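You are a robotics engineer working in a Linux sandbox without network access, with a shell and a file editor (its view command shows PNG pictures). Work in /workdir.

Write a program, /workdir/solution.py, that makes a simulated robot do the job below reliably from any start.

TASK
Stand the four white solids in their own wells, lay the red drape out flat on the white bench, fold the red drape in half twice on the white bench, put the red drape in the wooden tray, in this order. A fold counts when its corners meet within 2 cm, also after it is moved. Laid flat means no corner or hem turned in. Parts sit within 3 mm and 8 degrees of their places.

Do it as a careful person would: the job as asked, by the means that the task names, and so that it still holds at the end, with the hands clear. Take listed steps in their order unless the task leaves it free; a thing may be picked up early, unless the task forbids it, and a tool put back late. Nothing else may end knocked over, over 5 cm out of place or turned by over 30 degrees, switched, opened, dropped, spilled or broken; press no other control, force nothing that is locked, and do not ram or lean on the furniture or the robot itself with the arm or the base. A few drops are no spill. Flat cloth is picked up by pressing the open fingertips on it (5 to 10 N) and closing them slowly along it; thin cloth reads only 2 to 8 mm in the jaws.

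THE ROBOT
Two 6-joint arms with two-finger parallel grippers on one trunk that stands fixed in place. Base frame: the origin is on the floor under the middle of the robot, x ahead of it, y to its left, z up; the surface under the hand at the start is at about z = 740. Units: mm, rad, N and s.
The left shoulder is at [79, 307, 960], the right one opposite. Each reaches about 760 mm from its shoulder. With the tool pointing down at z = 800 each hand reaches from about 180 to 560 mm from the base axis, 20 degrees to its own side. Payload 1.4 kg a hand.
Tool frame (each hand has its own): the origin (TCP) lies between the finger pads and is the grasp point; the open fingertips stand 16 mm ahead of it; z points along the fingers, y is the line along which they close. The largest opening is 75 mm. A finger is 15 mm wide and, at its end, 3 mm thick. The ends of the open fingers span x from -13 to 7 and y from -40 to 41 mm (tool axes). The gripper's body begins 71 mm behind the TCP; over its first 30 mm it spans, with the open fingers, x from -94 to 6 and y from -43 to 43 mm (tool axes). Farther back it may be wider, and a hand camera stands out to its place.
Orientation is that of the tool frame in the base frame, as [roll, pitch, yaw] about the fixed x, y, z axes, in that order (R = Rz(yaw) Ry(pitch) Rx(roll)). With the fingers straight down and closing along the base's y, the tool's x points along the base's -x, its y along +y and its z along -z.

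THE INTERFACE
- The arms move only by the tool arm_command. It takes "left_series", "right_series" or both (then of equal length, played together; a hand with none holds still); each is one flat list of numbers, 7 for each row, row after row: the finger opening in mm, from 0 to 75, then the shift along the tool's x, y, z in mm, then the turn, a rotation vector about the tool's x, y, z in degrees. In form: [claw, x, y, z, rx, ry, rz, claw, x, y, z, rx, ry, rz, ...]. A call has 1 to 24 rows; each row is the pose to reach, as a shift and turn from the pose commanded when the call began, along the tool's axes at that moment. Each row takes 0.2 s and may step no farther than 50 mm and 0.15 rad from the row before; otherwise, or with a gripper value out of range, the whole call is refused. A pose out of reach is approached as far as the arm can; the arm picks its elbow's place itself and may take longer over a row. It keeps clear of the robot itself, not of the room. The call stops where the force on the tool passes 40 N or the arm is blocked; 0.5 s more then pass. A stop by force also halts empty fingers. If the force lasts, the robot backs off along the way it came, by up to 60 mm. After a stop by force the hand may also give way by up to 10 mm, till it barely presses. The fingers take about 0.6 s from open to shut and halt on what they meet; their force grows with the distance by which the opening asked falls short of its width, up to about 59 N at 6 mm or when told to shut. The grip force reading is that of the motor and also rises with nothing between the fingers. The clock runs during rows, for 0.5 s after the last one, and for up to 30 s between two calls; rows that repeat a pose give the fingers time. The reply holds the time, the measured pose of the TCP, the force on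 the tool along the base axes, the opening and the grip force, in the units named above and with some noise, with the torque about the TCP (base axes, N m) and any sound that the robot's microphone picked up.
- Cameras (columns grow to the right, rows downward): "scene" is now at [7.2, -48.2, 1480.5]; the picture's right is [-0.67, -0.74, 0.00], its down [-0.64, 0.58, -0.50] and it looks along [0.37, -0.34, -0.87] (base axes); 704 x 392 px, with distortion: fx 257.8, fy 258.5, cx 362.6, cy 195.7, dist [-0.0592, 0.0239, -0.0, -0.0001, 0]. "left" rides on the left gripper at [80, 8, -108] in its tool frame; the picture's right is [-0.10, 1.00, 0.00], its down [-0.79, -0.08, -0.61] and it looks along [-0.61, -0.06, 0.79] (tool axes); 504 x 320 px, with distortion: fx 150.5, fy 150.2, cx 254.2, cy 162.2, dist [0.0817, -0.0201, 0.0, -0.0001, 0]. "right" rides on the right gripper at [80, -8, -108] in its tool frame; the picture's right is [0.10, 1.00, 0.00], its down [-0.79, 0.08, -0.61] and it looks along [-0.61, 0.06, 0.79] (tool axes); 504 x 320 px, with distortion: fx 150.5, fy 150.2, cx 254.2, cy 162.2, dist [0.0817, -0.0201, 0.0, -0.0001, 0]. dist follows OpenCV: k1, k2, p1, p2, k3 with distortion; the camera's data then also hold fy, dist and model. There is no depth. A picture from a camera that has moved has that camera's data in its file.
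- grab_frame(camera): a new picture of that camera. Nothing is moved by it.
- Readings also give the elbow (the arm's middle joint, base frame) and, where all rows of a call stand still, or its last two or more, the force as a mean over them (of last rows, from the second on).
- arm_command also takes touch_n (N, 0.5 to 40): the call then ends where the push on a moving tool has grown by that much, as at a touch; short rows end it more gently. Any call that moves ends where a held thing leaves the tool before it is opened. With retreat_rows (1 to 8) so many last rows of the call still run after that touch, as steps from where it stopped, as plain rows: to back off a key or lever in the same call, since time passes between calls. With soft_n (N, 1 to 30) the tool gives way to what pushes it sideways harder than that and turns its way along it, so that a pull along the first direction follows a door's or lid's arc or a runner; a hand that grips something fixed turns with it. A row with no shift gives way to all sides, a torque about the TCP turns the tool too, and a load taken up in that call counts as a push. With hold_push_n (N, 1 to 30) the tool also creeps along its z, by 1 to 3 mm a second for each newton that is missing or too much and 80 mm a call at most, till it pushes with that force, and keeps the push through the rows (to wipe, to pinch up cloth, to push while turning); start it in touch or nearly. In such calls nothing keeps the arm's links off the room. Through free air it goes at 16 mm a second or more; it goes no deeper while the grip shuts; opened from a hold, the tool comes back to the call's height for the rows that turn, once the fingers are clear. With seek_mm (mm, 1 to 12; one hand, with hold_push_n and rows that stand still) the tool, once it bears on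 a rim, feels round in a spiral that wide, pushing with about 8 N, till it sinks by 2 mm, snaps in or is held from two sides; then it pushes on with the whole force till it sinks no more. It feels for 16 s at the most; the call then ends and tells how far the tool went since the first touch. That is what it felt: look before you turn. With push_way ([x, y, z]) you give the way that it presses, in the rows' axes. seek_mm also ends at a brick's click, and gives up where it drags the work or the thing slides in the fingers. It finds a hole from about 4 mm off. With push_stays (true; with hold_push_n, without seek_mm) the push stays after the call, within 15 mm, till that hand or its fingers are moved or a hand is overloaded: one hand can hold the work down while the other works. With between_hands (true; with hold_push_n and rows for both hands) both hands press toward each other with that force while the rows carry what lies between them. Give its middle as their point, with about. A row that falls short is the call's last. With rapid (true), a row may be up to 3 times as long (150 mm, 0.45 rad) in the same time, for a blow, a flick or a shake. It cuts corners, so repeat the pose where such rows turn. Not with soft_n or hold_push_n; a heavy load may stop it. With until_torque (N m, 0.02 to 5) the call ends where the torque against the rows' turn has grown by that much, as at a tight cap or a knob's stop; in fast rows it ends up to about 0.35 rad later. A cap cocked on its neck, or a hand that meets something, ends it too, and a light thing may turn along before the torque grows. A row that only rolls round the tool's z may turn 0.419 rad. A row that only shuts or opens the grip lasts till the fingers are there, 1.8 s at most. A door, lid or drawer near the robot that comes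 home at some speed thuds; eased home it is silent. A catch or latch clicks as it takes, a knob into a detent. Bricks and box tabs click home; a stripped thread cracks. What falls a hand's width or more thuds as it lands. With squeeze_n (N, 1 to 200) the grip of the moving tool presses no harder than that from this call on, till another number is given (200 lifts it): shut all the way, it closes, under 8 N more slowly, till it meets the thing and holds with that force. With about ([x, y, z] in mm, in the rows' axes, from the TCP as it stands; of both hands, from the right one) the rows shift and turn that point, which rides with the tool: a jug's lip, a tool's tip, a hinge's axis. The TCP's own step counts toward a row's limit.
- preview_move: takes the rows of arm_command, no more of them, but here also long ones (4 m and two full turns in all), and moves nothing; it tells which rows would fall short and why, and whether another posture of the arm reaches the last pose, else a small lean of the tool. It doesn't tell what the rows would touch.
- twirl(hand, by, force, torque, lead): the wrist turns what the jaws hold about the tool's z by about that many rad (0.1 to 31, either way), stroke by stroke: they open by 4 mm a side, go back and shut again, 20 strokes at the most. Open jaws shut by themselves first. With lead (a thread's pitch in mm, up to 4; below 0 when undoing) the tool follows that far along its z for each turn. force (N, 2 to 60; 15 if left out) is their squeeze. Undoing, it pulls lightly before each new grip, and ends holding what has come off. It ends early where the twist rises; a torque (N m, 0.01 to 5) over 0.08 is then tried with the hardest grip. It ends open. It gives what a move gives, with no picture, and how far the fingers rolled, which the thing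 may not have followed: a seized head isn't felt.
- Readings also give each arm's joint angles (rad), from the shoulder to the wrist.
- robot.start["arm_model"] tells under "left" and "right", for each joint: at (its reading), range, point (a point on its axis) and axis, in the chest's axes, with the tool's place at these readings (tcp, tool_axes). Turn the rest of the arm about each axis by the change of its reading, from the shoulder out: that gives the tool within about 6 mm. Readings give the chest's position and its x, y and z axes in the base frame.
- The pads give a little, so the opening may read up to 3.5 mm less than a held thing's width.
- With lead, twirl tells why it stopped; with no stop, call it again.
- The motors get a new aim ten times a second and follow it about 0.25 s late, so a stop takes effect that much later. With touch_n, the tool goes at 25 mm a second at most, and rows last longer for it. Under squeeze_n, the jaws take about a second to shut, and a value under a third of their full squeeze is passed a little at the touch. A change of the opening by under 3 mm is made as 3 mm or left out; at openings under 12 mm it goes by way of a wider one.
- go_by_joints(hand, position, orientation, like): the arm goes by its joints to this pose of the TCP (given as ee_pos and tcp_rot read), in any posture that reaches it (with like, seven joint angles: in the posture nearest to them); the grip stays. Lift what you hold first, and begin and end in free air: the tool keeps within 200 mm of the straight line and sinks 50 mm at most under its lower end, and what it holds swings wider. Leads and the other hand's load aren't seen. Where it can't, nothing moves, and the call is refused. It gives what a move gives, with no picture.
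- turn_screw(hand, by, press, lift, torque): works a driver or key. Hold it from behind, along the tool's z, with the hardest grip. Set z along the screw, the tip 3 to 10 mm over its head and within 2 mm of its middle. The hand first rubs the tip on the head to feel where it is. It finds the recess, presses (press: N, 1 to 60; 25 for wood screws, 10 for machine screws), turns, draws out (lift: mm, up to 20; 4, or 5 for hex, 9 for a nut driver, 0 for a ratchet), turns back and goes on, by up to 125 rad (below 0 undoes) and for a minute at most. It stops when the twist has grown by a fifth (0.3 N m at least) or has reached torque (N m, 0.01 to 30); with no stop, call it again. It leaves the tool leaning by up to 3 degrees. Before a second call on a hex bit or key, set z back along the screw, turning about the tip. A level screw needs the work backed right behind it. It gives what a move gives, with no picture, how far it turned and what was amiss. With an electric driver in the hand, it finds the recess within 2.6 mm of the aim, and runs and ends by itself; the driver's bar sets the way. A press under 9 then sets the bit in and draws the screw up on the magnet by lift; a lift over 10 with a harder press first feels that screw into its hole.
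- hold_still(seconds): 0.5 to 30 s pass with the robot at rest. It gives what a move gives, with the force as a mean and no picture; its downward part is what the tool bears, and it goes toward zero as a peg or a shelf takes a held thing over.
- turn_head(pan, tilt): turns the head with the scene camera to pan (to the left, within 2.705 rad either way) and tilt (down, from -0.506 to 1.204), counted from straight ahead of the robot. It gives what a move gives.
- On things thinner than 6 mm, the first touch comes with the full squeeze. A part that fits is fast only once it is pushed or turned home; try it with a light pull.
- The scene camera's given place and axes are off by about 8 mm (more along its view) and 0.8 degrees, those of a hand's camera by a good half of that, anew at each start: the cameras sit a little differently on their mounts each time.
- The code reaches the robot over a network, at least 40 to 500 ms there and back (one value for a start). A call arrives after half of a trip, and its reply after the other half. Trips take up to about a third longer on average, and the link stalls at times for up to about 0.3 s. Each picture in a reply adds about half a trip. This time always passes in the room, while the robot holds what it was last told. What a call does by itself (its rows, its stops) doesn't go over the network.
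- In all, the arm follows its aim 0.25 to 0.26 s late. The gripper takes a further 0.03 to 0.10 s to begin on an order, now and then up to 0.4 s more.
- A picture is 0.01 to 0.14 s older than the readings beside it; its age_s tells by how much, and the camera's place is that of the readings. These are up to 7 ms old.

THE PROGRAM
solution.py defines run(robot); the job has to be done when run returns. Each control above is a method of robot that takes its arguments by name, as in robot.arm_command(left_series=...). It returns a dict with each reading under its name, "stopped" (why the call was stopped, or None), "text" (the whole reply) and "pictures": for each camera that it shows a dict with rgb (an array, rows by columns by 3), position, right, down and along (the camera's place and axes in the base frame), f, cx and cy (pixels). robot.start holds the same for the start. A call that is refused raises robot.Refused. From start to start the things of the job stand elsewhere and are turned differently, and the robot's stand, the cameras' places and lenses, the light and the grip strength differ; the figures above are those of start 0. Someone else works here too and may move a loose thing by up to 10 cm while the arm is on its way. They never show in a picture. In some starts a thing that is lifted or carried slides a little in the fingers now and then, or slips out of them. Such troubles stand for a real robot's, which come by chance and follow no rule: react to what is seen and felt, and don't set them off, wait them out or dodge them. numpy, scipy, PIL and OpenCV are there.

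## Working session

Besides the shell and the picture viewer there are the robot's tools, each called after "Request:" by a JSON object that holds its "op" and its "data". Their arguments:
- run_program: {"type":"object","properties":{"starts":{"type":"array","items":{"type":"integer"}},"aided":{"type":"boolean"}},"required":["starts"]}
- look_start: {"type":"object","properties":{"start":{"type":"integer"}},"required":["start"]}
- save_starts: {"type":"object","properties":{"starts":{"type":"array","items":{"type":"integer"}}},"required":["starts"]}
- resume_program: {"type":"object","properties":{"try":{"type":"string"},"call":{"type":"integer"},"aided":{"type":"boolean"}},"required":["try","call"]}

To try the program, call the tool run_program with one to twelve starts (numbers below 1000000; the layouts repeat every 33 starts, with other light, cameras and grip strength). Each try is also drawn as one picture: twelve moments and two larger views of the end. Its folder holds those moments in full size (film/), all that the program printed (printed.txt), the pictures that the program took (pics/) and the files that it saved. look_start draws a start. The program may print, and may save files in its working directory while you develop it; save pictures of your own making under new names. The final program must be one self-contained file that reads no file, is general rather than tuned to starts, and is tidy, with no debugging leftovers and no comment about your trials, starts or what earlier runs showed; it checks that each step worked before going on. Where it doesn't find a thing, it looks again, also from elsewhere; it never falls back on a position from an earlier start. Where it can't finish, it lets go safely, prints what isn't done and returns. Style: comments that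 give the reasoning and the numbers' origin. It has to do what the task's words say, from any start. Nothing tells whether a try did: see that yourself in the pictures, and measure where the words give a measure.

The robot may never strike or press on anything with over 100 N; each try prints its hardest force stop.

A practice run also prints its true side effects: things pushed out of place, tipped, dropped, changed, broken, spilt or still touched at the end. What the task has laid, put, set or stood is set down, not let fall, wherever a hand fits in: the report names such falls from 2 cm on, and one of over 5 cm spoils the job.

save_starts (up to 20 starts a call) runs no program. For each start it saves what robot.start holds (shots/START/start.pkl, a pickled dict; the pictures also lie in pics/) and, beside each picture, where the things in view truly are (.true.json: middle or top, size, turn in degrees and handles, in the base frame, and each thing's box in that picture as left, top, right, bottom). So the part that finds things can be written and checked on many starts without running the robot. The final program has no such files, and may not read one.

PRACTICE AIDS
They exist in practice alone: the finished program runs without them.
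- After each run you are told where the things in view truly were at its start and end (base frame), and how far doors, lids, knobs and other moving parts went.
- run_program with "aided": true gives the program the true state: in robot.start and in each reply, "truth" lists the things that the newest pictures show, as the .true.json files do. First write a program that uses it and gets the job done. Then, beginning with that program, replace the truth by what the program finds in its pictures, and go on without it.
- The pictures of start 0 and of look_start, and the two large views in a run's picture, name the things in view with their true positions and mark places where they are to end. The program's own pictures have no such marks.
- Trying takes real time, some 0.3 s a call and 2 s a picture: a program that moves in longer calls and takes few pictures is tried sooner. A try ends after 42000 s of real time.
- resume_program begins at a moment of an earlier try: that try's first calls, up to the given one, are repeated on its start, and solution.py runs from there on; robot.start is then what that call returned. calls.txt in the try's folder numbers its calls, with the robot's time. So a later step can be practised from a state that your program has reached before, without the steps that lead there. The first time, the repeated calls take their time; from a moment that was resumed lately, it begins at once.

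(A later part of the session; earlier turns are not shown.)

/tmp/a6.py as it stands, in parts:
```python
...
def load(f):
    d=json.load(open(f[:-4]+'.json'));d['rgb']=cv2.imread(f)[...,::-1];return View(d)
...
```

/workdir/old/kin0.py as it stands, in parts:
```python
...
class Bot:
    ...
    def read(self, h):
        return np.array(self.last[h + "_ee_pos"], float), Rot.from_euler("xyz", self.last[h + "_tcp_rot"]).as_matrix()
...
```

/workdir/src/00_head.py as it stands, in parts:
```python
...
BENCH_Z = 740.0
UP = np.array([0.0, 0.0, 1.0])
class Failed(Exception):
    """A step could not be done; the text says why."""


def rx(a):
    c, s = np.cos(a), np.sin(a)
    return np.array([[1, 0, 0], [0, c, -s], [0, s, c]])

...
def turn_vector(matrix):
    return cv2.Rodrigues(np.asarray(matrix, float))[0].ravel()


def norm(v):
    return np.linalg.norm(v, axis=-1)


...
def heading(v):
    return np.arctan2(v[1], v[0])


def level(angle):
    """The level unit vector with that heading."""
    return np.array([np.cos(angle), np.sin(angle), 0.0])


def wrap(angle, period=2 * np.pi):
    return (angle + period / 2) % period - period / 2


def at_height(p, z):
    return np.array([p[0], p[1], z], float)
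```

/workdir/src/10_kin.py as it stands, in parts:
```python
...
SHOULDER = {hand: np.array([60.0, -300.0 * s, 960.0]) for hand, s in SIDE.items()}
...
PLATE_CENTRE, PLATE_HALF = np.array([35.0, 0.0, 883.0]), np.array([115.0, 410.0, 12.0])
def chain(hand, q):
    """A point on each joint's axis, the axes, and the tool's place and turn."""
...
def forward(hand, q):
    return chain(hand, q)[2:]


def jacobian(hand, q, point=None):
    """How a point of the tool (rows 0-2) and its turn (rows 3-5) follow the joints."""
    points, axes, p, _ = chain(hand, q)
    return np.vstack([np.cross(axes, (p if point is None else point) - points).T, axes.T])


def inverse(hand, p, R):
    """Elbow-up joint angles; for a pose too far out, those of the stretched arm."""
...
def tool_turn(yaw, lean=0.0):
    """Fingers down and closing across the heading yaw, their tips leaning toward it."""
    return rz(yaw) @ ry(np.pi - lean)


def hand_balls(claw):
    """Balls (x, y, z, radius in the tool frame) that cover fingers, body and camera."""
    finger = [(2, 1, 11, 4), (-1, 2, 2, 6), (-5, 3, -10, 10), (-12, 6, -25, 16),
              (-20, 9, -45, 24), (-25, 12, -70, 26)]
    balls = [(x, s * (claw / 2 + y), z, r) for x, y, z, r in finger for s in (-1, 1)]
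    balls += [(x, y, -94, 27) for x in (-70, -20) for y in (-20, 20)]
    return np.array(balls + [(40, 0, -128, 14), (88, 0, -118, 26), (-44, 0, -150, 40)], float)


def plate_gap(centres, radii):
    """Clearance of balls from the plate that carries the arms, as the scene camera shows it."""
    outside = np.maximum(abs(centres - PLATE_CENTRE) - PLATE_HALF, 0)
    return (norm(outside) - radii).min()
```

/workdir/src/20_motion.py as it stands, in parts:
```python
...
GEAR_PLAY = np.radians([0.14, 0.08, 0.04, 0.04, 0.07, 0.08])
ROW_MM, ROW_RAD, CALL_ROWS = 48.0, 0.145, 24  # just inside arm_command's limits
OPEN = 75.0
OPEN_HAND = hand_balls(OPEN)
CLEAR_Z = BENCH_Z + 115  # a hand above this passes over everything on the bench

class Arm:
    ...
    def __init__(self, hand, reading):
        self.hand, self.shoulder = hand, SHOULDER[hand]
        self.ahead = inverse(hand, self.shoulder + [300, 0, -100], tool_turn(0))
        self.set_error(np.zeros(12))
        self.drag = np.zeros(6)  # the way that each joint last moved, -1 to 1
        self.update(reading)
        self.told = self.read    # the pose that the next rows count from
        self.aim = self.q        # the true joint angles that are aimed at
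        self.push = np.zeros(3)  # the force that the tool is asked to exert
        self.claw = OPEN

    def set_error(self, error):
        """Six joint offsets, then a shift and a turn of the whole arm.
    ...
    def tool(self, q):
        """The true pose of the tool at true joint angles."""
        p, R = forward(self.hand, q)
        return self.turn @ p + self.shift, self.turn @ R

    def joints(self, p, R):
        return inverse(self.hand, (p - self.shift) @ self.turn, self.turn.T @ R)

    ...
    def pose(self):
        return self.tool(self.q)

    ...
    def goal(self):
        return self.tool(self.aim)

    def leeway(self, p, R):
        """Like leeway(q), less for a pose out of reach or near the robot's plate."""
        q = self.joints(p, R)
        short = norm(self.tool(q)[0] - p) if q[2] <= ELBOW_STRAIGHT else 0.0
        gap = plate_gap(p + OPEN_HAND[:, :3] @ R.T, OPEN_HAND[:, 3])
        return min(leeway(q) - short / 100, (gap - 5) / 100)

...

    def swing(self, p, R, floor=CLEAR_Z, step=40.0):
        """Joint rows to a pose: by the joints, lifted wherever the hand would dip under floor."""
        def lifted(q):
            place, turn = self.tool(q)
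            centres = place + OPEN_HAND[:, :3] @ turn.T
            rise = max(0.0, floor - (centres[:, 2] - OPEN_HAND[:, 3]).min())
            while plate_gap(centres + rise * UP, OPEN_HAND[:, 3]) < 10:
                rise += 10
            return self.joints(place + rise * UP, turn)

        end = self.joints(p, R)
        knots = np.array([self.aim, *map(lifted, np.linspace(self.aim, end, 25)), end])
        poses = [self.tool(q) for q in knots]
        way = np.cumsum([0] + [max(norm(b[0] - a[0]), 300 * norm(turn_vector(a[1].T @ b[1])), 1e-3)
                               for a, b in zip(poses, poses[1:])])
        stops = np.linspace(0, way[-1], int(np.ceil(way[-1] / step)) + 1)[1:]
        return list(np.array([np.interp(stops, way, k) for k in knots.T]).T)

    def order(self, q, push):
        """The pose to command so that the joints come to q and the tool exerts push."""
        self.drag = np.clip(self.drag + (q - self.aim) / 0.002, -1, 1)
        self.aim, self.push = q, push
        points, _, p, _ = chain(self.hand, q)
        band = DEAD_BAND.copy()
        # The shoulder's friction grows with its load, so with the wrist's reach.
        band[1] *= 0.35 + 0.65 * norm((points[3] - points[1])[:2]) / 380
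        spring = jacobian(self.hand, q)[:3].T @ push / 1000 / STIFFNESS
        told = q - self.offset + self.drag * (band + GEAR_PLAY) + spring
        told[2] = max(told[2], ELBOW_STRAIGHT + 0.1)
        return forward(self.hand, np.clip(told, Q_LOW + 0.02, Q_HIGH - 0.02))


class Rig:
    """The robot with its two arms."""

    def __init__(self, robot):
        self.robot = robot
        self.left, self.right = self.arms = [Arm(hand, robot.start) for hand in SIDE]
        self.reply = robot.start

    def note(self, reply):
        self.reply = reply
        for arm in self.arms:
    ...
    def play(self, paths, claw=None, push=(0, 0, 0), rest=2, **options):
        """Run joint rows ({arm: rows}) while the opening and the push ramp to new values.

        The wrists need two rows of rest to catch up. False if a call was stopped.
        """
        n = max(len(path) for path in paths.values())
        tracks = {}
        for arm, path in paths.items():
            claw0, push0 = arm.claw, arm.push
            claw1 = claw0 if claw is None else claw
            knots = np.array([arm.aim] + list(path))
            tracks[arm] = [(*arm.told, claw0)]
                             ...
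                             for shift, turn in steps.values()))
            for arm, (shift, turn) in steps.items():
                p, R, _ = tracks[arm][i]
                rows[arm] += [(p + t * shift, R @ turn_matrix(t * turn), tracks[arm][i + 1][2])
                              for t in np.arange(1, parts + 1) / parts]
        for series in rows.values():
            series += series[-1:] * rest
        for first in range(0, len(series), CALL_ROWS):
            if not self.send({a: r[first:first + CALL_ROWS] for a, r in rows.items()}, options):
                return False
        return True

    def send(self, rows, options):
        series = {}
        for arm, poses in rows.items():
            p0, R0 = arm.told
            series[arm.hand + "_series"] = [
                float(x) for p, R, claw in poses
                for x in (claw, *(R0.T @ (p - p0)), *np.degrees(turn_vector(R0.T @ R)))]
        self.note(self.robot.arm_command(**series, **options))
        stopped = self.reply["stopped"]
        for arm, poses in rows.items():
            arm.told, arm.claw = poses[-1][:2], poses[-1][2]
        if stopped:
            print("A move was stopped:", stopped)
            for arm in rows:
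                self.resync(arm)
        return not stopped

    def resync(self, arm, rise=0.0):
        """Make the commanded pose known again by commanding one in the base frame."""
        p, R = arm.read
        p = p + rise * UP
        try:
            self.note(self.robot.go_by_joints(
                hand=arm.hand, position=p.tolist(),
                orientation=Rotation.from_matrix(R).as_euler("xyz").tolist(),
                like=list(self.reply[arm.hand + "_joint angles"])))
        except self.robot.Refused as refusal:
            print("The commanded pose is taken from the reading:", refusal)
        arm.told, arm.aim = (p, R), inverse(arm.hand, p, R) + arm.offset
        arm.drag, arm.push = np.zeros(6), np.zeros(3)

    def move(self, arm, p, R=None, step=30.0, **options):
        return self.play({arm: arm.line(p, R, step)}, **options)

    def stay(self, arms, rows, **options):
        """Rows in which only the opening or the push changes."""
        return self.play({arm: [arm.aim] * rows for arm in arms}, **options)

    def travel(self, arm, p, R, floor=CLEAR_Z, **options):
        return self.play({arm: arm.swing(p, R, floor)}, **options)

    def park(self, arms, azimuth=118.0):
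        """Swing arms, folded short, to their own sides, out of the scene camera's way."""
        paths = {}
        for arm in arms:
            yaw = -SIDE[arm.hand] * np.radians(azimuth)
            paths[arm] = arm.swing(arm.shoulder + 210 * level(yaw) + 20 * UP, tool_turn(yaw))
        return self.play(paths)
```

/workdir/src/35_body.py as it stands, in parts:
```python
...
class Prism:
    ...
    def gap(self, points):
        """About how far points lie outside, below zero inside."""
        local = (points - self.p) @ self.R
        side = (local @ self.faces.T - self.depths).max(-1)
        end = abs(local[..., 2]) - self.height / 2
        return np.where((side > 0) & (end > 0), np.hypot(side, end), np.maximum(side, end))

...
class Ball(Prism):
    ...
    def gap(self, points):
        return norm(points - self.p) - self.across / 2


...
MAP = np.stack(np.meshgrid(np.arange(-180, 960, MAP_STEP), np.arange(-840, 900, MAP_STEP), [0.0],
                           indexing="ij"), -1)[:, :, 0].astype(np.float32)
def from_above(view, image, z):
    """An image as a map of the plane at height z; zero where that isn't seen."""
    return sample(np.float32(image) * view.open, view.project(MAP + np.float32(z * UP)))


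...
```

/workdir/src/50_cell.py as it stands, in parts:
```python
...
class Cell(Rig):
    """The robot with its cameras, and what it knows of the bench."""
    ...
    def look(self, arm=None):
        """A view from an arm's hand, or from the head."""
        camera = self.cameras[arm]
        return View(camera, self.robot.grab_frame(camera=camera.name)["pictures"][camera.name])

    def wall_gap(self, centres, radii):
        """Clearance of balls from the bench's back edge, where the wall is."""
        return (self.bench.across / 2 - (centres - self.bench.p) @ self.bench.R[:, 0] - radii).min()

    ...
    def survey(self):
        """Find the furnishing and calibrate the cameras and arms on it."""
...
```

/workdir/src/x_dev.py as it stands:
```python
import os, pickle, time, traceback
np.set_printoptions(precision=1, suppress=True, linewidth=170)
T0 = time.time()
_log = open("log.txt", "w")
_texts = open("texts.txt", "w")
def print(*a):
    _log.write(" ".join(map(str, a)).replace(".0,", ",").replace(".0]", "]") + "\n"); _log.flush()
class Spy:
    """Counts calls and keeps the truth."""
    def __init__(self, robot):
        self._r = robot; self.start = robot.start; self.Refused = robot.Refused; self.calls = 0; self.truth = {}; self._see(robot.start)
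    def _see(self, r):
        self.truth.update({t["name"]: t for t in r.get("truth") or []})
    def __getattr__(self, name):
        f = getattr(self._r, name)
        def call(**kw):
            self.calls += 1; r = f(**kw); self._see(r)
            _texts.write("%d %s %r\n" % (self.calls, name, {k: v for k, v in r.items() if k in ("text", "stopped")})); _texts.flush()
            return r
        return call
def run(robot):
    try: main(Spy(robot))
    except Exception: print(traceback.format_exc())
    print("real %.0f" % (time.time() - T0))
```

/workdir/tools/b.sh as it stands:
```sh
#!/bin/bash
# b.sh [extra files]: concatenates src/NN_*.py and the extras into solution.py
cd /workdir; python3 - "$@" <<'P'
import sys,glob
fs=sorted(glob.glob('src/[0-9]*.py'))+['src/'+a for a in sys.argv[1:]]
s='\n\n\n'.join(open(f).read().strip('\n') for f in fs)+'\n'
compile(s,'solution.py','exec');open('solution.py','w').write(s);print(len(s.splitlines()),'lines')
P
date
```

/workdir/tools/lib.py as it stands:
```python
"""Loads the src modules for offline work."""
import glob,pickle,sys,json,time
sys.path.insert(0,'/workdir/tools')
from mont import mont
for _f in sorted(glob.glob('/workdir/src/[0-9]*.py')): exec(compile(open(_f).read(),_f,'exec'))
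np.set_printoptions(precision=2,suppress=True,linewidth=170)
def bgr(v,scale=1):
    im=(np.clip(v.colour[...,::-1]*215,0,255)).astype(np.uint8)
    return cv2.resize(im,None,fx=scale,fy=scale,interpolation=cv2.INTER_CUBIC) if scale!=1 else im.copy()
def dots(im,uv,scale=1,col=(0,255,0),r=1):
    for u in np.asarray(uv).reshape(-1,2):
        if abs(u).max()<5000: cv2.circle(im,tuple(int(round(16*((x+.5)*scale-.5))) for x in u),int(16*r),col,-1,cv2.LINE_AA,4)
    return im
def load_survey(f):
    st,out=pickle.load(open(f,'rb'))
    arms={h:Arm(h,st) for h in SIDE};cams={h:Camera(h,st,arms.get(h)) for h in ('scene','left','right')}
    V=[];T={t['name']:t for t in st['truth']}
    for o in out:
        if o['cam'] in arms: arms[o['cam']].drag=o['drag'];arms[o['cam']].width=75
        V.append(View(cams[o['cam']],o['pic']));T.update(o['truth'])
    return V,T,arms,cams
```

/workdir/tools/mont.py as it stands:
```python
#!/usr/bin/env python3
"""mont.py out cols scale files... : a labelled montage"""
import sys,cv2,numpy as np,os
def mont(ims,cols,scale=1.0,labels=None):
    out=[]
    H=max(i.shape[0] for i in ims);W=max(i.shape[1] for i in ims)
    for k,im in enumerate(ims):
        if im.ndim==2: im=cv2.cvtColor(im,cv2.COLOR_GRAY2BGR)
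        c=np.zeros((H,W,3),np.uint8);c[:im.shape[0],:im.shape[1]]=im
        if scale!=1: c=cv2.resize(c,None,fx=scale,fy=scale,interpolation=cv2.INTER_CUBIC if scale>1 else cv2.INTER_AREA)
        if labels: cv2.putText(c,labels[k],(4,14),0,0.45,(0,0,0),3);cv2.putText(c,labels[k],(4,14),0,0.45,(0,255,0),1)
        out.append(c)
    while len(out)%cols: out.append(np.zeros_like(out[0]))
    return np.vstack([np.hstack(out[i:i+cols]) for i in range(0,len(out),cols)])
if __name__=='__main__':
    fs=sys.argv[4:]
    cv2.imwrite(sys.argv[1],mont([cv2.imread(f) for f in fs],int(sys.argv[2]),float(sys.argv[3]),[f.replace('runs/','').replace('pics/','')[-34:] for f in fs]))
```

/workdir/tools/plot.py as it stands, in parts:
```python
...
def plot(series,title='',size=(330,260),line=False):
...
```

```bash
cd /workdir && export OMP_NUM_THREADS=1 && cat > /tmp/p1.py <<'E'
exec(open('/workdir/tools/lib.py').read())
p0,R0,out=pickle.load(open('runs/018_start21/prev.pkl','rb'))
def seg(P,a,b):
    t=np.clip((P-a)@(b-a)/((b-a)@(b-a)),0,1); return norm(P-a-t[:,None]*(b-a))
rows=[]
for p,R,t in out:
    q=inverse('left',p,R)
    if leeway(q)<0.03: continue
    pts=chain('left',q)[0]
    H=hand_balls(75); C=p+H[:,:3]@R.T; r=H[:,3]
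    o=np.maximum(abs(C-PLATE_CENTRE)-PLATE_HALF,0); g=norm(o)-r
    gw=plate_gap(pts[3:5],np.array([45,45]))
    gb=min((seg(C,s-70*UP,s)-r-45).min() for s in SHOULDER.values())
    gu=(seg(C,pts[1],pts[2])-r-40).min()
    rows.append(("body" in t or "itself" in t,g.min(),g.argmin(),gw,gb,gu,*C[g.argmin()],t[:0]))
A=np.array([r[:-1] for r in rows],float)
print(len(A),A[:,0].sum())
B=A[A[:,0]>0]
print(B[np.argsort(-np.minimum.reduce([B[:,1],B[:,3],B[:,4],B[:,5]]))][:25])
B=A[A[:,0]==0]
print(B[np.argsort(np.minimum.reduce([B[:,1],B[:,3],B[:,4],B[:,5]]))][:25])
import collections,re
print(collections.Counter(re.sub(r'[-\d.]+','#',t)[:150] for _,_,t in out).most_common(8))
E
python3 /tmp/p1.py; cat old/summ.py | head -30
```

```text
256 23.0
[[   1.     25.41   16.     39.02  103.13  112.48  164.23  446.2   864.68]
 [   1.     16.79   16.     18.78  124.11  258.69  180.77  -76.52  869.75]
 [   1.     18.19   16.     15.49  196.3   232.8   167.32  -44.99  843.86]
 [   1.     12.63   16.     21.17  149.74  248.71  160.82  -33.58  846.66]
 [   1.      9.82   17.     79.14   89.17  218.92  182.87 -202.76  856.76]
 [   1.      7.82   17.    109.04   77.78   72.54  118.09  436.97  915.41]
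 [   1.      3.96   17.     47.85  130.13  255.84  148.54 -116.    841.04]
 [   1.      2.04   12.     13.71  188.71  229.89  175.74  -45.38  857.56]
 [   1.      1.87   17.     42.29  166.32  179.22  124.1    76.35  843.13]
 [   1.      1.17   17.     18.39   43.86   69.94  167.19  309.94  849.96]
 [   1.      0.39   15.     19.1    55.78   45.93  177.39  356.4   870.91]
 [   1.      0.38   18.      0.57  112.4   115.05  184.44  130.79  916.08]
 [   1.     33.55    6.     98.35   13.34   -0.49  193.52  433.7   871.28]
 [   1.     -0.9    10.     53.55  135.08  142.33  172.37  129.94  859.62]
 [   1.     -1.22   12.     50.63  150.65  138.15  172.81  101.04  907.01]
 [   1.     -2.11   17.     60.48  190.85  234.91  141.87   -4.71  847.11]
 [   1.     -2.64   17.     97.24   83.73  102.47  166.92  406.2   854.88]
 [   1.     42.14    2.    128.24   -0.69  -10.19  166.99  302.5   940.04]
 [   1.      0.51   13.    -29.69  211.54  186.1   177.51  -24.8   873.63]
 [   1.     10.93    0.    106.75  -29.85  -32.7   164.65  169.28  897.87]
 [   1.     12.05    1.    137.01  -21.97  -35.39  145.85  282.78  911.05]
 [   1.     16.16    1.    139.22  -33.56  -38.76  114.9   273.77  915.16]
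 [   1.      4.8     3.    105.35    1.39  -41.06  155.03  335.8   904.56]]
[[   0.     10.06   18.    -18.64  228.18  192.02  200.06   19.89  891.46]
 [   0.     54.4    18.    -13.39  150.99  139.4   219.91  473.43  883.55]
 [   0.     11.82    6.    103.42   -3.05   -8.93  161.1   270.02  920.51]
 [   0.     -2.63   17.    117.16   63.49   65.34  173.26  227.48  897.23]
 [   0.     11.12   18.     -2.58  125.74  256.64  201.12 -143.48  893.45]
 [   0.     -2.54   17.    117.53   76.28   74.    171.93  395.72  903.31]
 [   0.     -2.17   17.     99.36  233.49  214.87  126.84   -2.94  918.83]
 [   0.     -1.26   10.     16.67   47.67  259.57  174.74 -270.    885.78]
 [   0.     47.42    1.    189.43   49.84   -0.96  160.56  387.66  945.33]
 [   0.     19.85   18.     -0.93  150.07  134.55  208.96  118.15  905.29]
 [   0.     -0.54    6.     93.02  138.05  122.06  158.48  115.53  907.93]
 [   0.     -0.35   17.     82.18   80.24   72.98  112.87  158.31  920.65]
 [   0.     42.86   17.    119.76    5.11    0.13  116.94  350.35  963.86]
 [   0.      0.5    17.     92.59   48.42   36.07  156.2   216.31  920.76]
 [   0.      0.64    0.    143.56  123.59  109.67  142.67   61.26  899.64]
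 [   0.      0.8     4.    124.26  119.96  196.14  160.57 -125.49  897.21]
 [   0.      0.8    17.     96.42   55.87  259.6   164.13 -227.52  917.77]
 [   0.      8.7    18.      1.34   99.01  101.08  192.5   433.77  893.2 ]
 [   0.      1.45    4.    124.83   91.27  184.59  156.86 -139.48  904.16]
 [   0.     42.26    0.    162.07   10.9     1.59  163.58  213.44  939.22]
 [   0.      2.41    8.     94.86   31.82   23.81  144.98  121.69  921.41]
 [   0.      2.78   17.     63.49  121.16  117.2   178.78  148.95  893.75]
 [   0.     30.31    4.    142.8    15.76    2.97  189.24  245.79  904.26]
 [   0.      2.98    0.    121.24  172.29  155.35  135.66  -82.02  901.98]
 [   0.      4.3    17.    101.14   68.72   64.37  168.65  387.85  918.88]]
[('every row is in reach', 289), ('left hand would fall short: row # (row #: joint # at its end (# is at the shoulder); short by # mm and # rad; no clear posture reaches the last pose f', 28), ("left hand would fall short: row # (row #: the arm would meet the robot's body; short by # mm and # rad; no clear posture reaches the last pose from he", 25), ('left hand would fall short: row # (row #: joint # at its end (# is at the shoulder); short by # mm and # rad; another posture of the arm reaches the l', 6), ("left hand would fall short: row # (row #: the arm would meet the robot's body; short by # mm and # rad; another posture of the arm reaches the last po", 2)]
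import json,glob,pickle
for s in range(33):
    th={}
    for c in ('scene','right','left'):
        for t in json.load(open(f'shots/{s}/pics/000_{c}.true.json'))['things']:
            th[t['name']]=t
    d=pickle.load(open(f'shots/{s}/start.pkl','rb'))
    out=[f'=={s}']
    for n,t in th.items():
        t=dict(t); t.pop('box',None); t.pop('name')
        sh=n.split()[-1]
        if n=='red drape': out.append(f"drape{t['centre'][:2]}o{t['lies_open']}")
        elif sh in('holder','cube','cylinder','prism','ball','bench','board','tray') and 'size' in t: out.append(f"{sh}{t.get('centre',t.get('top'))}y{t['yaw']}"+(f"TILT{t['tilt']}" if t.get('tilt') else ''))
        else: out.append(f"OTHER {n} {t}")
    print(' '.join(out).replace(', ',','))
```

```bash
cd /workdir && python3 - <<'E'
import re
p='src/10_kin.py'; s=open(p).read()
s=s.replace("(40, 0, -128, 14)","(42, 0, -132, 28)")
s=s[:s.index("def plate_gap")]+'''def segment_distance(points, a, b):
    parts = np.clip((points - a) @ (b - a) / ((b - a) @ (b - a)), 0, 1)
    return norm(points - a - parts[..., None] * (b - a))


def body_gap(hand, q, balls):
    """Clearance of a hand from the plate that carries the arms, their feet and its own upper arm."""
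    points, _, p, R = chain(hand, q)
    centres = np.vstack([p + balls[:, :3] @ R.T, points[3:5]])
    radii = np.append(balls[:, 3], [40, 40])
    gaps = [norm(np.maximum(abs(centres - PLATE_CENTRE) - PLATE_HALF, 0)),
            segment_distance(centres, points[1], points[2]) - 45]
    gaps += [segment_distance(centres, top - 70 * UP, top) - 50 for top in SHOULDER.values()]
    return (np.min(gaps, 0) - radii).min()
'''
open(p,'w').write(s)
p='src/00_head.py'; s=open(p).read()
s=s.replace('''    """A step could not be done; the text says why."""
''','''    """A step could not be done; the text says why."""


class Stopped(Failed):
    """A move ended before its last row."""
''')
open(p,'w').write(s)
p='src/20_motion.py'; s=open(p).read()
s=s.replace('''        self.claw = OPEN

''','''        self.trim = np.zeros(6)  # what settling has added to the command
        self.claw = OPEN

''',1)
s=s.replace('''        """Like leeway(q), less for a pose out of reach or near the robot's plate."""''','''        """Like leeway(q), less for a pose out of reach or near the robot itself."""''')
s=s.replace('''        gap = plate_gap(p + OPEN_HAND[:, :3] @ R.T, OPEN_HAND[:, 3])
        return min(leeway(q) - short / 100, (gap - 5) / 100)''','''        return min(leeway(q) - short / 100, (body_gap(self.hand, q, OPEN_HAND) - 8) / 150)''')
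a=s.index("    def swing("); b=s.index("    def order(")
s=s[:a]+'''    def swing(self, p, R, floor=CLEAR_Z, step=40.0):
        """Joint rows to a pose: by the joints, but over floor and round the robot itself."""
        def cleared(q):
            place, turn = self.tool(q)
            lowest = (place[2] + OPEN_HAND[:, :3] @ turn[2] - OPEN_HAND[:, 3]).min()
            place = place + max(0.0, floor - lowest) * UP
            out = level(heading(place - self.shoulder))
            for rise, away in DETOURS:
                if self.leeway(place + rise * UP + away * out, turn) > enough:
                    return self.joints(place + rise * UP + away * out, turn)
            return q

        enough = min(0.08, self.leeway(p, R), self.leeway(*self.goal)) - 0.01
        end = self.joints(p, R)
        knots = np.array([self.aim, *map(cleared, np.linspace(self.aim, end, 25)), end])
        poses = [self.tool(q) for q in knots]
        way = np.cumsum([0] + [max(norm(b[0] - a[0]), 300 * norm(turn_vector(a[1].T @ b[1])), 1e-3)
                               for a, b in zip(poses, poses[1:])])
        stops = np.linspace(0, way[-1], int(np.ceil(way[-1] / step)) + 1)[1:]
        self.trim = np.zeros(6)
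        return list(np.array([np.interp(stops, way, k) for k in knots.T]).T)

'''+s[b:]
s=s.replace("told = q - self.offset + self.drag * (band + GEAR_PLAY) + spring","told = q - self.offset + self.drag * (band + GEAR_PLAY) + spring + self.trim")
s=s.replace('''

class Rig:''','''
    def make_up(self):
        """Add to the command what each joint still lacks; gives how far the tool is off."""
        lack = self.aim - self.q
        matters = abs(lack) * np.maximum(norm(jacobian(self.hand, self.aim)[:3].T), 120) > 0.3
        # A joint that has to turn back gets its whole dead band, but only half of what it lacks.
        self.trim += matters * lack * np.where(lack * self.drag > 0, 1.0, 0.5)
        self.drag = np.where(matters, np.sign(lack), self.drag)


class Rig:''')
s=s.replace('''CLEAR_Z = BENCH_Z''','''DETOURS = sorted(itertools.product(range(0, 121, 20), range(-60, 121, 20)), key=lambda d: np.hypot(*d))
CLEAR_Z = BENCH_Z''')
s=s.replace(" False if a call was stopped.","")
s=s.replace('''            if not self.send({a: r[first:first + CALL_ROWS] for a, r in rows.items()}, options):
                return False
        return True
''','''            self.send({a: r[first:first + CALL_ROWS] for a, r in rows.items()}, options)
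''')
s=s.replace("for x in (claw, *(R0","for x in (np.clip(claw, 0, OPEN), *(R0")
a=s.index('''        stopped = self.reply["stopped"]'''); b=s.index("    def resync")
s=s[:a]+'''        for arm, poses in rows.items():
            arm.told, arm.claw = poses[-1][:2], poses[-1][2]
        short = [line for line in self.reply["text"].splitlines() if "out of reach" in line]
        if self.reply["stopped"] or short:
            trouble = Stopped(self.reply["stopped"] or short[0])
            for arm in rows:
                self.resync(arm)
            raise trouble

'''+s[b:]
s=s.replace("        return self.play(","        self.play(")
s=s.replace('''    def travel(''','''    def settle(self, arms, within=1.0, tries=4):
        """Correct the command till the tools read within so many mm of their goals."""
        for _ in range(tries):
            off = [arm for arm in arms if norm(arm.pose[0] - arm.goal[0]) > within]
            if not off:
                return
            for arm in off:
                arm.make_up()
            self.stay(off, 2, rest=0)

    def travel(''')
open(p,'w').write(s)
E
cat > src/x_run.py <<'E'
def main(robot):
    c = Cell(robot); V = c.survey(); T = robot.truth
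    print("survey t", c.reply["t"], "real %.0f" % (time.time() - T0), len(V))
    for b, n in ((c.holder, "wooden holder"), (c.tray, "wooden tray")):
        print(n, b.p - T[n]["centre"], np.degrees(wrap(b.yaw - np.radians(T[n]["yaw"]))).round(1))
    for a in c.arms: print(a.hand, a.error * np.r_[[57.3] * 6, 1, 1, 1, 57, 57, 57])
    c.park([c.left]); S = c.look()
    busy = from_above(S, ~S.white, 745) + (from_above(S, S.open, 745) < .5) + (c.bench.gap(MAP + 740 * UP) > 1)
    room = cv2.distanceTransform(np.uint8(busy < .5), cv2.DIST_L2, 3) * 3
    room[norm(MAP + c.board.p * UP - c.board.p) < 200] = 0
    for arm in c.arms:
        r = norm(MAP + 960 * UP - arm.shoulder); P = MAP[(room > 50) & (r < 600) & (r > 220) & (MAP[..., 0] > 290)]
        if not len(P): continue
        ch = [0]
        for _ in range(3): ch.append(norm(P[:, None] - P[ch]).min(1).argmax())
        for xy in P[ch]:
            az = heading(xy - arm.shoulder); tip = at_height(xy, 740)
            lean = next(l for l in np.arange(0, 1, .1) if arm.leeway(tip - tool_turn(az, l) @ [6.5, 0, 16], tool_turn(az, l)) > .08 or l > .8); R = tool_turn(az, lean)
            p = tip - R @ [6.5, 0, 16]
            if c.wall_gap(p[None], 0) < 90 or lean > .7: continue
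            c.travel(arm, p + 120 * UP, R, claw=0, rest=0); c.move(arm, p + 25 * UP, rest=0); c.move(arm, p + 12 * UP, step=5)
            out = []
            for k in range(4):
                out.append("%s %s" % (arm.pose[0] - arm.goal[0], (10 * np.degrees(arm.q - arm.aim)).astype(int) if k < 2 else "")); c.settle([arm], 0.3, 1)
            c.move(arm, p, step=4, rest=0); c.stay([arm], 4, push=-5 * UP)
            print(arm.hand, xy[:2], "lean %.1f" % lean, *out, "|", arm.pose[0] + arm.pose[1] @ [6.5, 0, 16] - tip, arm.force)
            c.move(arm, p + 120 * UP, rest=0)
        c.park([arm])
E
tools/b.sh x_dev.py x_run.py
```

```text
1108 lines
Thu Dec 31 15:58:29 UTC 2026
```

Request:
{"op": "run_program", "data": {"starts": [4,21], "aided": true}}

```text
start 4: the program ran to its end; ended at 80 s after 35 calls; force stops 0; side effects: none; picture: runs/019_start4/film.png
truly, at the start (base frame, mm): wooden holder middle [675.0, -124.0, 752.0], turned -144.0 degrees; white cube middle [500.0, 125.0, 770.0], turned -140.0 degrees; white cylinder middle [552.0, 65.0, 783.0], turned -140.0 degrees; white six-sided prism middle [616.0, 119.0, 779.0], turned -140.0 degrees; white ball middle [564.0, 180.0, 774.0], turned -140.0 degrees; red drape middle [442.0, -210.0, 760.0], its own corners [[471.0, -201.0, 743.0], [428.0, -83.0, 741.0], [404.0, -267.0, 741.0], [458.0, -322.0, 741.0]], 24% lying open; white bench top [485.0, -287.0, 740.0], turned 45.0 degrees; wooden tray middle [97.0, -487.0, 754.0], turned -133.0 degrees
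truly, at the end (base frame, mm): wooden holder middle [675.0, -124.0, 752.0], turned -144.0 degrees; white cube middle [500.0, 125.0, 770.0], turned -140.0 degrees; white cylinder middle [552.0, 65.0, 783.0], turned -140.0 degrees; white six-sided prism middle [616.0, 119.0, 779.0], turned -140.0 degrees; white ball middle [564.0, 180.0, 774.0], turned -140.0 degrees; red drape middle [442.0, -210.0, 760.0], its own corners [[471.0, -201.0, 743.0], [428.0, -83.0, 741.0], [404.0, -267.0, 741.0], [458.0, -322.0, 741.0]], 24% lying open; white bench top [485.0, -287.0, 740.0], turned 45.0 degrees; drape tray top [97.0, -487.0, 745.0], turned -133.0 degrees; wooden tray middle [97.0, -487.0, 754.0], turned -133.0 degrees

start 21: the program ran to its end; ended at 251 s after 130 calls; force stops 0; side effects: none; picture: runs/019_start21/film.png
truly, at the start (base frame, mm): wooden holder middle [526.0, 472.0, 752.0], turned -5.0 degrees; white cube middle [250.0, 425.0, 770.0], turned -76.0 degrees; white cylinder middle [328.0, 444.0, 783.0], turned -76.0 degrees; white six-sided prism middle [300.0, 514.0, 779.0], turned -121.0 degrees; white ball middle [230.0, 506.0, 774.0], turned -76.0 degrees; red drape middle [376.0, 95.0, 760.0], its own corners [[393.0, 128.0, 741.0], [284.0, 193.0, 741.0], [386.0, 21.0, 741.0], [491.0, 45.0, 741.0]], 23% lying open; white bench top [496.0, 140.0, 740.0], turned 90.0 degrees; drape tray top [385.0, -135.0, 745.0], turned -86.0 degrees; parts board middle [279.0, 475.0, 747.0], turned -76.0 degrees; wooden tray middle [385.0, -135.0, 754.0], turned -86.0 degrees
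truly, at the end (base frame, mm): wooden holder middle [526.0, 472.0, 752.0], turned -5.0 degrees; white cube middle [250.0, 425.0, 770.0], turned -76.0 degrees; white cylinder middle [328.0, 444.0, 783.0], turned -76.0 degrees; white six-sided prism middle [300.0, 514.0, 779.0], turned -121.0 degrees; white ball middle [230.0, 506.0, 774.0], turned -76.0 degrees; red drape middle [376.0, 95.0, 760.0], its own corners [[393.0, 128.0, 741.0], [284.0, 193.0, 741.0], [386.0, 21.0, 741.0], [491.0, 45.0, 741.0]], 23% lying open; white bench top [496.0, 140.0, 740.0], turned 90.0 degrees; drape tray top [385.0, -135.0, 745.0], turned -86.0 degrees; parts board middle [279.0, 475.0, 747.0], turned -76.0 degrees
```

```bash
cd /workdir && cat runs/019*/log.txt
```

```text
survey t 90.6 real 61 19
wooden holder [0.5 4.4 2. ] 0.3
wooden tray [ 0.8 -0.8  2. ] 90.4
left [ 0.3  0.5  0.3 -0.   1.9  0.5 -0.1  1.6 -0.1 -0.1 -0.4 -0. ]
right [ 0.4  1.4 -0.7 -3.9  1.7  0.1  0.7 -2.   0.9 -0.3 -0.7  0. ]
left [291. 249.] lean 0.0 [-3.2 -0.8 -1.1] [ 1  0  3  0 -3 -2] [ 2.8 -0.9  0.1] [ 0  1 -4 -1 -2  0] [-3.9  0.1 -0.6]  [ 3.6 -1.1  1.7]  | [-2.2  2.7 -0.7] [ 0.6 -0.9  9.2]
left [528. 672.] lean 0.5 [-4.2  1.3 -0.1] [-2 -5 11 -2  2 -6] [ 1.2 -2.1 -3.4] [ 2  3  1 -3  0  1] [ 1.2 -1.3 -2.9]  [-4.6 -1.8 -6.2]  | [-1.3  0.1  0.9] [4.4 3.2 8.5]
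left [585.  12.] lean 0.5 [-5.3 -6.  -2.7] [ 6  3 -1  3 -4  1] [ 0.7  5.1 -2.7] [-4  2  0  2  1  1] [-2.5  1.9 -5.1]  [ 2.3 -2.2  2.6]  | [-2.6  1.9 -1.1] [-1.   0.6  8. ]
left [657. 351.] lean 0.5 [-2.5  5.9  1.1] [-5 -6 11 -2  0 -2] [-0.4 -4.3 -5. ] [ 4  6 -3  0  0 -1] [-1.2 -1.6 -4.9]  [-5.7  0.2 -5. ]  | [-1.6 -0.3 -0.9] [-0.4  1.   6.4]
right [ 291. -408.] lean 0.0 [-2.7 -0.5 -0.9] [0 2 0 2 6 0] [-1.9  1.4 -1.8] [1 2 2 0 0 2] [ 3.6 -2.1  1.9]  [-4.3  2.1 -0. ]  | [0.9 0.8 0.5] [-1.3  0.5  8.9]
right [294. 252.] lean 0.5 [-8.5 -0.2 -4.6] [ 6 -1 11 -2 -2  2] [ 3.9 -5.1 -5. ] [-5  3  2  1 -2 -1] [0.1 4.9 3.1]  [ 1.6  0.1 -1.2]  | [-2.  -2.3 -0.9] [ 0.  -0.7  7. ]
right [618. -81.] lean 0.6 [-4.  -6.5 -4.5] [-3 -6 20 -5  2  0] [ 0.9  3.9 -0.2] [ 3  5 -9  1  1  1] [ 0.8  0.7 -0.9]  [-1.7 -0.3 -1.9]  | [-3.3 -1.4 -1.4] [-1.8 -0.9  8.8]
right [ 648. -405.] lean 0.6 [-2.8 -5.9  0.4] [-5 -2  3  2  0  0] [2.4 6.  0.7] [ 6  0  0 -3  1  1] [ 1.9 -0.3  0.9]  [ 0.3 -0.3  0.3]  | [-4.8  0.8 -0.3] [-6.5  1.9 10.5]
real 146
Traceback (most recent call last):
  File "solution.py", line 1076, in run
    try: main(Spy(robot))
         ~~~~^^^^^^^^^^^^
  File "solution.py", line 1082, in main
    c = Cell(robot); V = c.survey(); T = robot.truth
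                         ~~~~~~~~^^
  File "solution.py", line 1047, in survey
    views += self.inspect(arm, *target, count)
             ~~~~~~~~~~~~^^^^^^^^^^^^^^^^^^^^^
  File "solution.py", line 1016, in inspect
    self.travel(arm, *pose, rest=3)
    ~~~~~~~~~~~^^^^^^^^^^^^^^^^^^^^
  File "solution.py", line 389, in travel
    self.play({arm: arm.swing(p, R, floor)}, **options)
    ~~~~~~~~~^^^^^^^^^^^^^^^^^^^^^^^^^^^^^^^^^^^^^^^^^^
  File "solution.py", line 338, in play
    self.send({a: r[first:first + CALL_ROWS] for a, r in rows.items()}, options)
    ~~~~~~~~~^^^^^^^^^^^^^^^^^^^^^^^^^^^^^^^^^^^^^^^^^^^^^^^^^^^^^^^^^^^^^^^^^^^
  File "solution.py", line 355, in send
    raise trouble
<run_path>.Stopped: left hand out of reach, approached as far as the arm can: row 12 (row 12: the arm would meet the other arm; short by 11.0 mm and 0.017 rad)

real 51
```

```bash
cd /workdir && cp src/x_run.py old/x_touch.py && cat tools/plot.py && cat > src/x_run.py <<'E'
def main(robot):
    c = Cell(robot); log = []
    for reach, lean in ((300, 0), (520, .5)):
        c.play({a: a.swing(at_height(a.shoulder + [reach, 0, 0], 900), tool_turn(0, lean)) for a in c.arms})
        q0 = {a: inverse(a.hand, *a.told) for a in c.arms}
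        def go(ds):
            c.send({a: [(*forward(a.hand, q0[a] + np.radians(d) * np.array([1, 1, -1, 1, 1, 1])), 75) for d in ds] for a in c.arms}, {})
            log.append((reach, ds[-1], c.reply["t"], *[x for a in c.arms for x in np.degrees(inverse(a.hand, *a.read) - q0[a]) * np.array([1, 1, -1, 1, 1, 1])]))
        for d in [*np.arange(0, 3, .2), *np.arange(3, -3, -.2), *np.arange(-3, 1, .2)]: go([d])
        for _ in range(4): go([d] * 10)
        for a, b, n in ((1, -5, 10), (-5, 0, 10), (0, 5, 3), (5, 0, 3), (0, -5, 20), (-5, 0, 20)):
            go(np.linspace(a, b, n + 1)[1:]); go([b] * 2); go([b] * 10)
    np.save("log.npy", np.array(log))
E
tools/b.sh x_dev.py x_run.py
```

```text
import cv2,numpy as np
COL=[(200,0,0),(0,0,220),(0,150,0),(0,140,255),(160,0,160),(0,0,0)]
def plot(series,title='',size=(330,260),line=False):
    im=np.full((size[1],size[0],3),255,np.uint8)
    X=np.concatenate([s[0] for s in series]);Y=np.concatenate([s[1] for s in series])
    x0,x1,y0,y1=X.min(),X.max()+1e-9,Y.min(),Y.max()+1e-9
    f=lambda x,y:(int(40+(x-x0)/(x1-x0)*(size[0]-50)),int(size[1]-20-(y-y0)/(y1-y0)*(size[1]-40)))
    cv2.line(im,f(x0,0),f(x1,0),(200,200,200));cv2.line(im,f(0,y0),f(0,y1),(200,200,200))
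    for k,(x,y) in enumerate(series):
        P=[f(a,b) for a,b in zip(x,y)]
        for p in P: cv2.circle(im,p,2,COL[k%6],-1)
        if line: cv2.polylines(im,[np.array(P)],False,COL[k%6])
    for t,p in ((title,(60,12)),('%.2f'%y1,(0,24)),('%.2f'%y0,(0,size[1]-20)),('%.2f'%x0,(35,size[1]-5)),('%.2f'%x1,(size[0]-45,size[1]-5))): cv2.putText(im,t,p,0,0.4,(0,0,0))
    return im
1093 lines
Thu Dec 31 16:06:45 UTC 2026
```

Request:
{"op": "run_program", "data": {"starts": [4,21], "aided": true}}

```text
start 4: the program ran to its end; ended at 241 s after 176 calls; force stops 0; side effects: none; picture: runs/020_start4/film.png
truly, at the start (base frame, mm): wooden holder middle [675.0, -124.0, 752.0], turned -144.0 degrees; white cube middle [500.0, 125.0, 770.0], turned -140.0 degrees; white cylinder middle [552.0, 65.0, 783.0], turned -140.0 degrees; white six-sided prism middle [616.0, 119.0, 779.0], turned -140.0 degrees; white ball middle [564.0, 180.0, 774.0], turned -140.0 degrees; red drape middle [442.0, -210.0, 760.0], its own corners [[471.0, -201.0, 743.0], [428.0, -83.0, 741.0], [404.0, -267.0, 741.0], [458.0, -322.0, 741.0]], 24% lying open; white bench top [485.0, -287.0, 740.0], turned 45.0 degrees; wooden tray middle [97.0, -487.0, 754.0], turned -133.0 degrees
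truly, at the end (base frame, mm): wooden holder middle [675.0, -124.0, 752.0], turned -144.0 degrees; white cube middle [500.0, 125.0, 770.0], turned -140.0 degrees; white cylinder middle [552.0, 65.0, 783.0], turned -140.0 degrees; white six-sided prism middle [616.0, 119.0, 779.0], turned -140.0 degrees; white ball middle [564.0, 180.0, 774.0], turned -140.0 degrees; red drape middle [442.0, -210.0, 760.0], its own corners [[471.0, -201.0, 743.0], [428.0, -83.0, 741.0], [404.0, -267.0, 741.0], [458.0, -322.0, 741.0]], 24% lying open; white bench top [485.0, -287.0, 740.0], turned 45.0 degrees; parts board middle [558.0, 122.0, 747.0], turned -140.0 degrees

start 21: the program ran to its end; ended at 233 s after 176 calls; force stops 0; side effects: none; picture: runs/020_start21/film.png
truly, at the start (base frame, mm): wooden holder middle [526.0, 472.0, 752.0], turned -5.0 degrees; white cube middle [250.0, 425.0, 770.0], turned -76.0 degrees; white cylinder middle [328.0, 444.0, 783.0], turned -76.0 degrees; white six-sided prism middle [300.0, 514.0, 779.0], turned -121.0 degrees; white ball middle [230.0, 506.0, 774.0], turned -76.0 degrees; red drape middle [376.0, 95.0, 760.0], its own corners [[393.0, 128.0, 741.0], [284.0, 193.0, 741.0], [386.0, 21.0, 741.0], [491.0, 45.0, 741.0]], 23% lying open; white bench top [496.0, 140.0, 740.0], turned 90.0 degrees; drape tray top [385.0, -135.0, 745.0], turned -86.0 degrees; parts board middle [279.0, 475.0, 747.0], turned -76.0 degrees; wooden tray middle [385.0, -135.0, 754.0], turned -86.0 degrees
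truly, at the end (base frame, mm): wooden holder middle [526.0, 472.0, 752.0], turned -5.0 degrees; white cube middle [250.0, 425.0, 770.0], turned -76.0 degrees; white cylinder middle [328.0, 444.0, 783.0], turned -76.0 degrees; white six-sided prism middle [300.0, 514.0, 779.0], turned -121.0 degrees; white ball middle [230.0, 506.0, 774.0], turned -76.0 degrees; red drape middle [376.0, 95.0, 760.0], its own corners [[393.0, 128.0, 741.0], [284.0, 193.0, 741.0], [386.0, 21.0, 741.0], [491.0, 45.0, 741.0]], 23% lying open; white bench top [496.0, 140.0, 740.0], turned 90.0 degrees; drape tray top [385.0, -135.0, 745.0], turned -86.0 degrees; wooden tray middle [385.0, -135.0, 754.0], turned -86.0 degrees; parts board middle [279.0, 475.0, 747.0], turned -76.0 degrees
```

```bash
cd /workdir && cat runs/020*/log.txt && cat > /tmp/p2.py <<'E'
import sys;sys.path.insert(0,'tools')
from plot import *
np.set_printoptions(precision=2,suppress=True,linewidth=170)
rows=[]
for reach in (300,520):
    ims=[]
    for j in range(6):
        S=[]
        for s in (4,21):
            L=np.load(f'runs/020_start{s}/log.npy');L=L[L[:,0]==reach][:69]
            for a in (0,6): S.append((L[:,1],L[:,3+a+j]-L[:,1]))
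        ims.append(plot(S,f'r{reach} j{j} err vs cmd',size=(300,300),line=True))
    rows.append(np.hstack(ims[:3]));rows.append(np.hstack(ims[3:]))
cv2.imwrite('v/fr.png',np.vstack([np.hstack(rows[:2]),np.hstack(rows[2:])]))
L=np.load('runs/020_start21/log.npy');L=L[L[:,0]==520][64:]
print(np.c_[L[:,1],L[:,3:]-L[:,1:2]])
E
python3 /tmp/p2.py
```

```text
real 126
real 128
[[ 0.8  -0.47 -1.1  -0.72 -0.74 -0.83 -0.86 -0.38 -1.63 -1.22 -0.82 -0.7  -0.89]
 [ 0.8  -0.42 -1.07 -0.67 -0.73 -0.81 -0.82 -0.33 -1.37 -1.04 -0.61 -0.56 -0.85]
 [ 0.8  -0.4  -1.07 -0.66 -0.7  -0.8  -0.8  -0.31 -1.32 -0.93 -0.55 -0.55 -0.84]
 [ 0.8  -0.38 -1.05 -0.61 -0.68 -0.85 -0.89 -0.29 -1.27 -0.82 -0.49 -0.54 -0.82]
 [ 0.8  -0.36 -1.02 -0.56 -0.66 -0.84 -0.87 -0.27 -1.39 -1.06 -0.72 -0.53 -0.79]
 [-5.    0.3   1.82  0.79  1.17  0.9   1.1   0.22  1.49  0.64  1.2   0.76  0.61]
 [-5.    0.24  1.65  0.58  0.82  0.67  0.61  0.22  1.38  0.5   0.9   0.62  0.43]
 [-5.    0.23  1.65  0.62  0.86  0.67  0.6   0.19  1.34  0.43  0.87  0.6   0.41]
 [ 0.   -0.29 -1.58 -1.35 -1.23 -0.8  -0.7  -0.4  -1.27 -0.93 -0.75 -0.81 -0.95]
 [ 0.   -0.31 -1.41 -1.19 -1.01 -0.69 -0.52 -0.38 -1.28 -0.84 -0.6  -0.65 -0.78]
 [ 0.   -0.28 -1.34 -1.02 -0.92 -0.68 -0.5  -0.38 -1.21 -0.65 -0.47 -0.71 -0.88]
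 [ 5.   -0.22 -1.52 -1.52 -1.24 -1.21 -1.02 -0.23 -1.24 -1.39 -1.36 -1.16 -1.07]
 [ 5.   -0.14 -1.58 -1.58 -1.13 -0.6  -0.57 -0.14 -1.18 -1.25 -1.11 -0.51 -0.52]
 [ 5.   -0.13 -1.53 -1.46 -1.06 -0.6  -0.56 -0.13 -1.1  -1.06 -1.01 -0.5  -0.51]
 [ 0.    0.17  1.66  0.76  1.66  1.34  1.15  0.05  2.14  1.39  1.8   1.08  0.85]
 [ 0.    0.09  1.28  0.66  1.01  0.75  0.71 -0.01  1.59  0.96  1.    0.48  0.23]
 [ 0.    0.09  1.25  0.63  1.01  0.75  0.71 -0.01  1.56  0.93  1.    0.48  0.23]
 [-5.    0.38  2.19  1.67  1.7   0.89  0.71  0.4   1.69  1.05  1.29  0.81  0.52]
 [-5.    0.38  2.17  1.65  1.7   0.89  0.71  0.32  1.64  0.95  1.08  0.69  0.37]
 [-5.    0.35  2.14  1.63  1.71  0.87  0.69  0.31  1.57  0.81  1.02  0.69  0.36]
 [ 0.   -0.31 -1.68 -1.77 -1.55 -0.75 -0.52 -0.43 -1.57 -1.49 -1.14 -0.68 -0.72]
 [ 0.   -0.33 -1.53 -1.43 -1.09 -0.82 -0.54 -0.41 -1.43 -1.28 -0.83 -0.67 -0.71]
 [ 0.   -0.31 -1.54 -1.43 -1.12 -0.8  -0.52 -0.39 -1.5  -1.4  -1.   -0.66 -0.69]]
```

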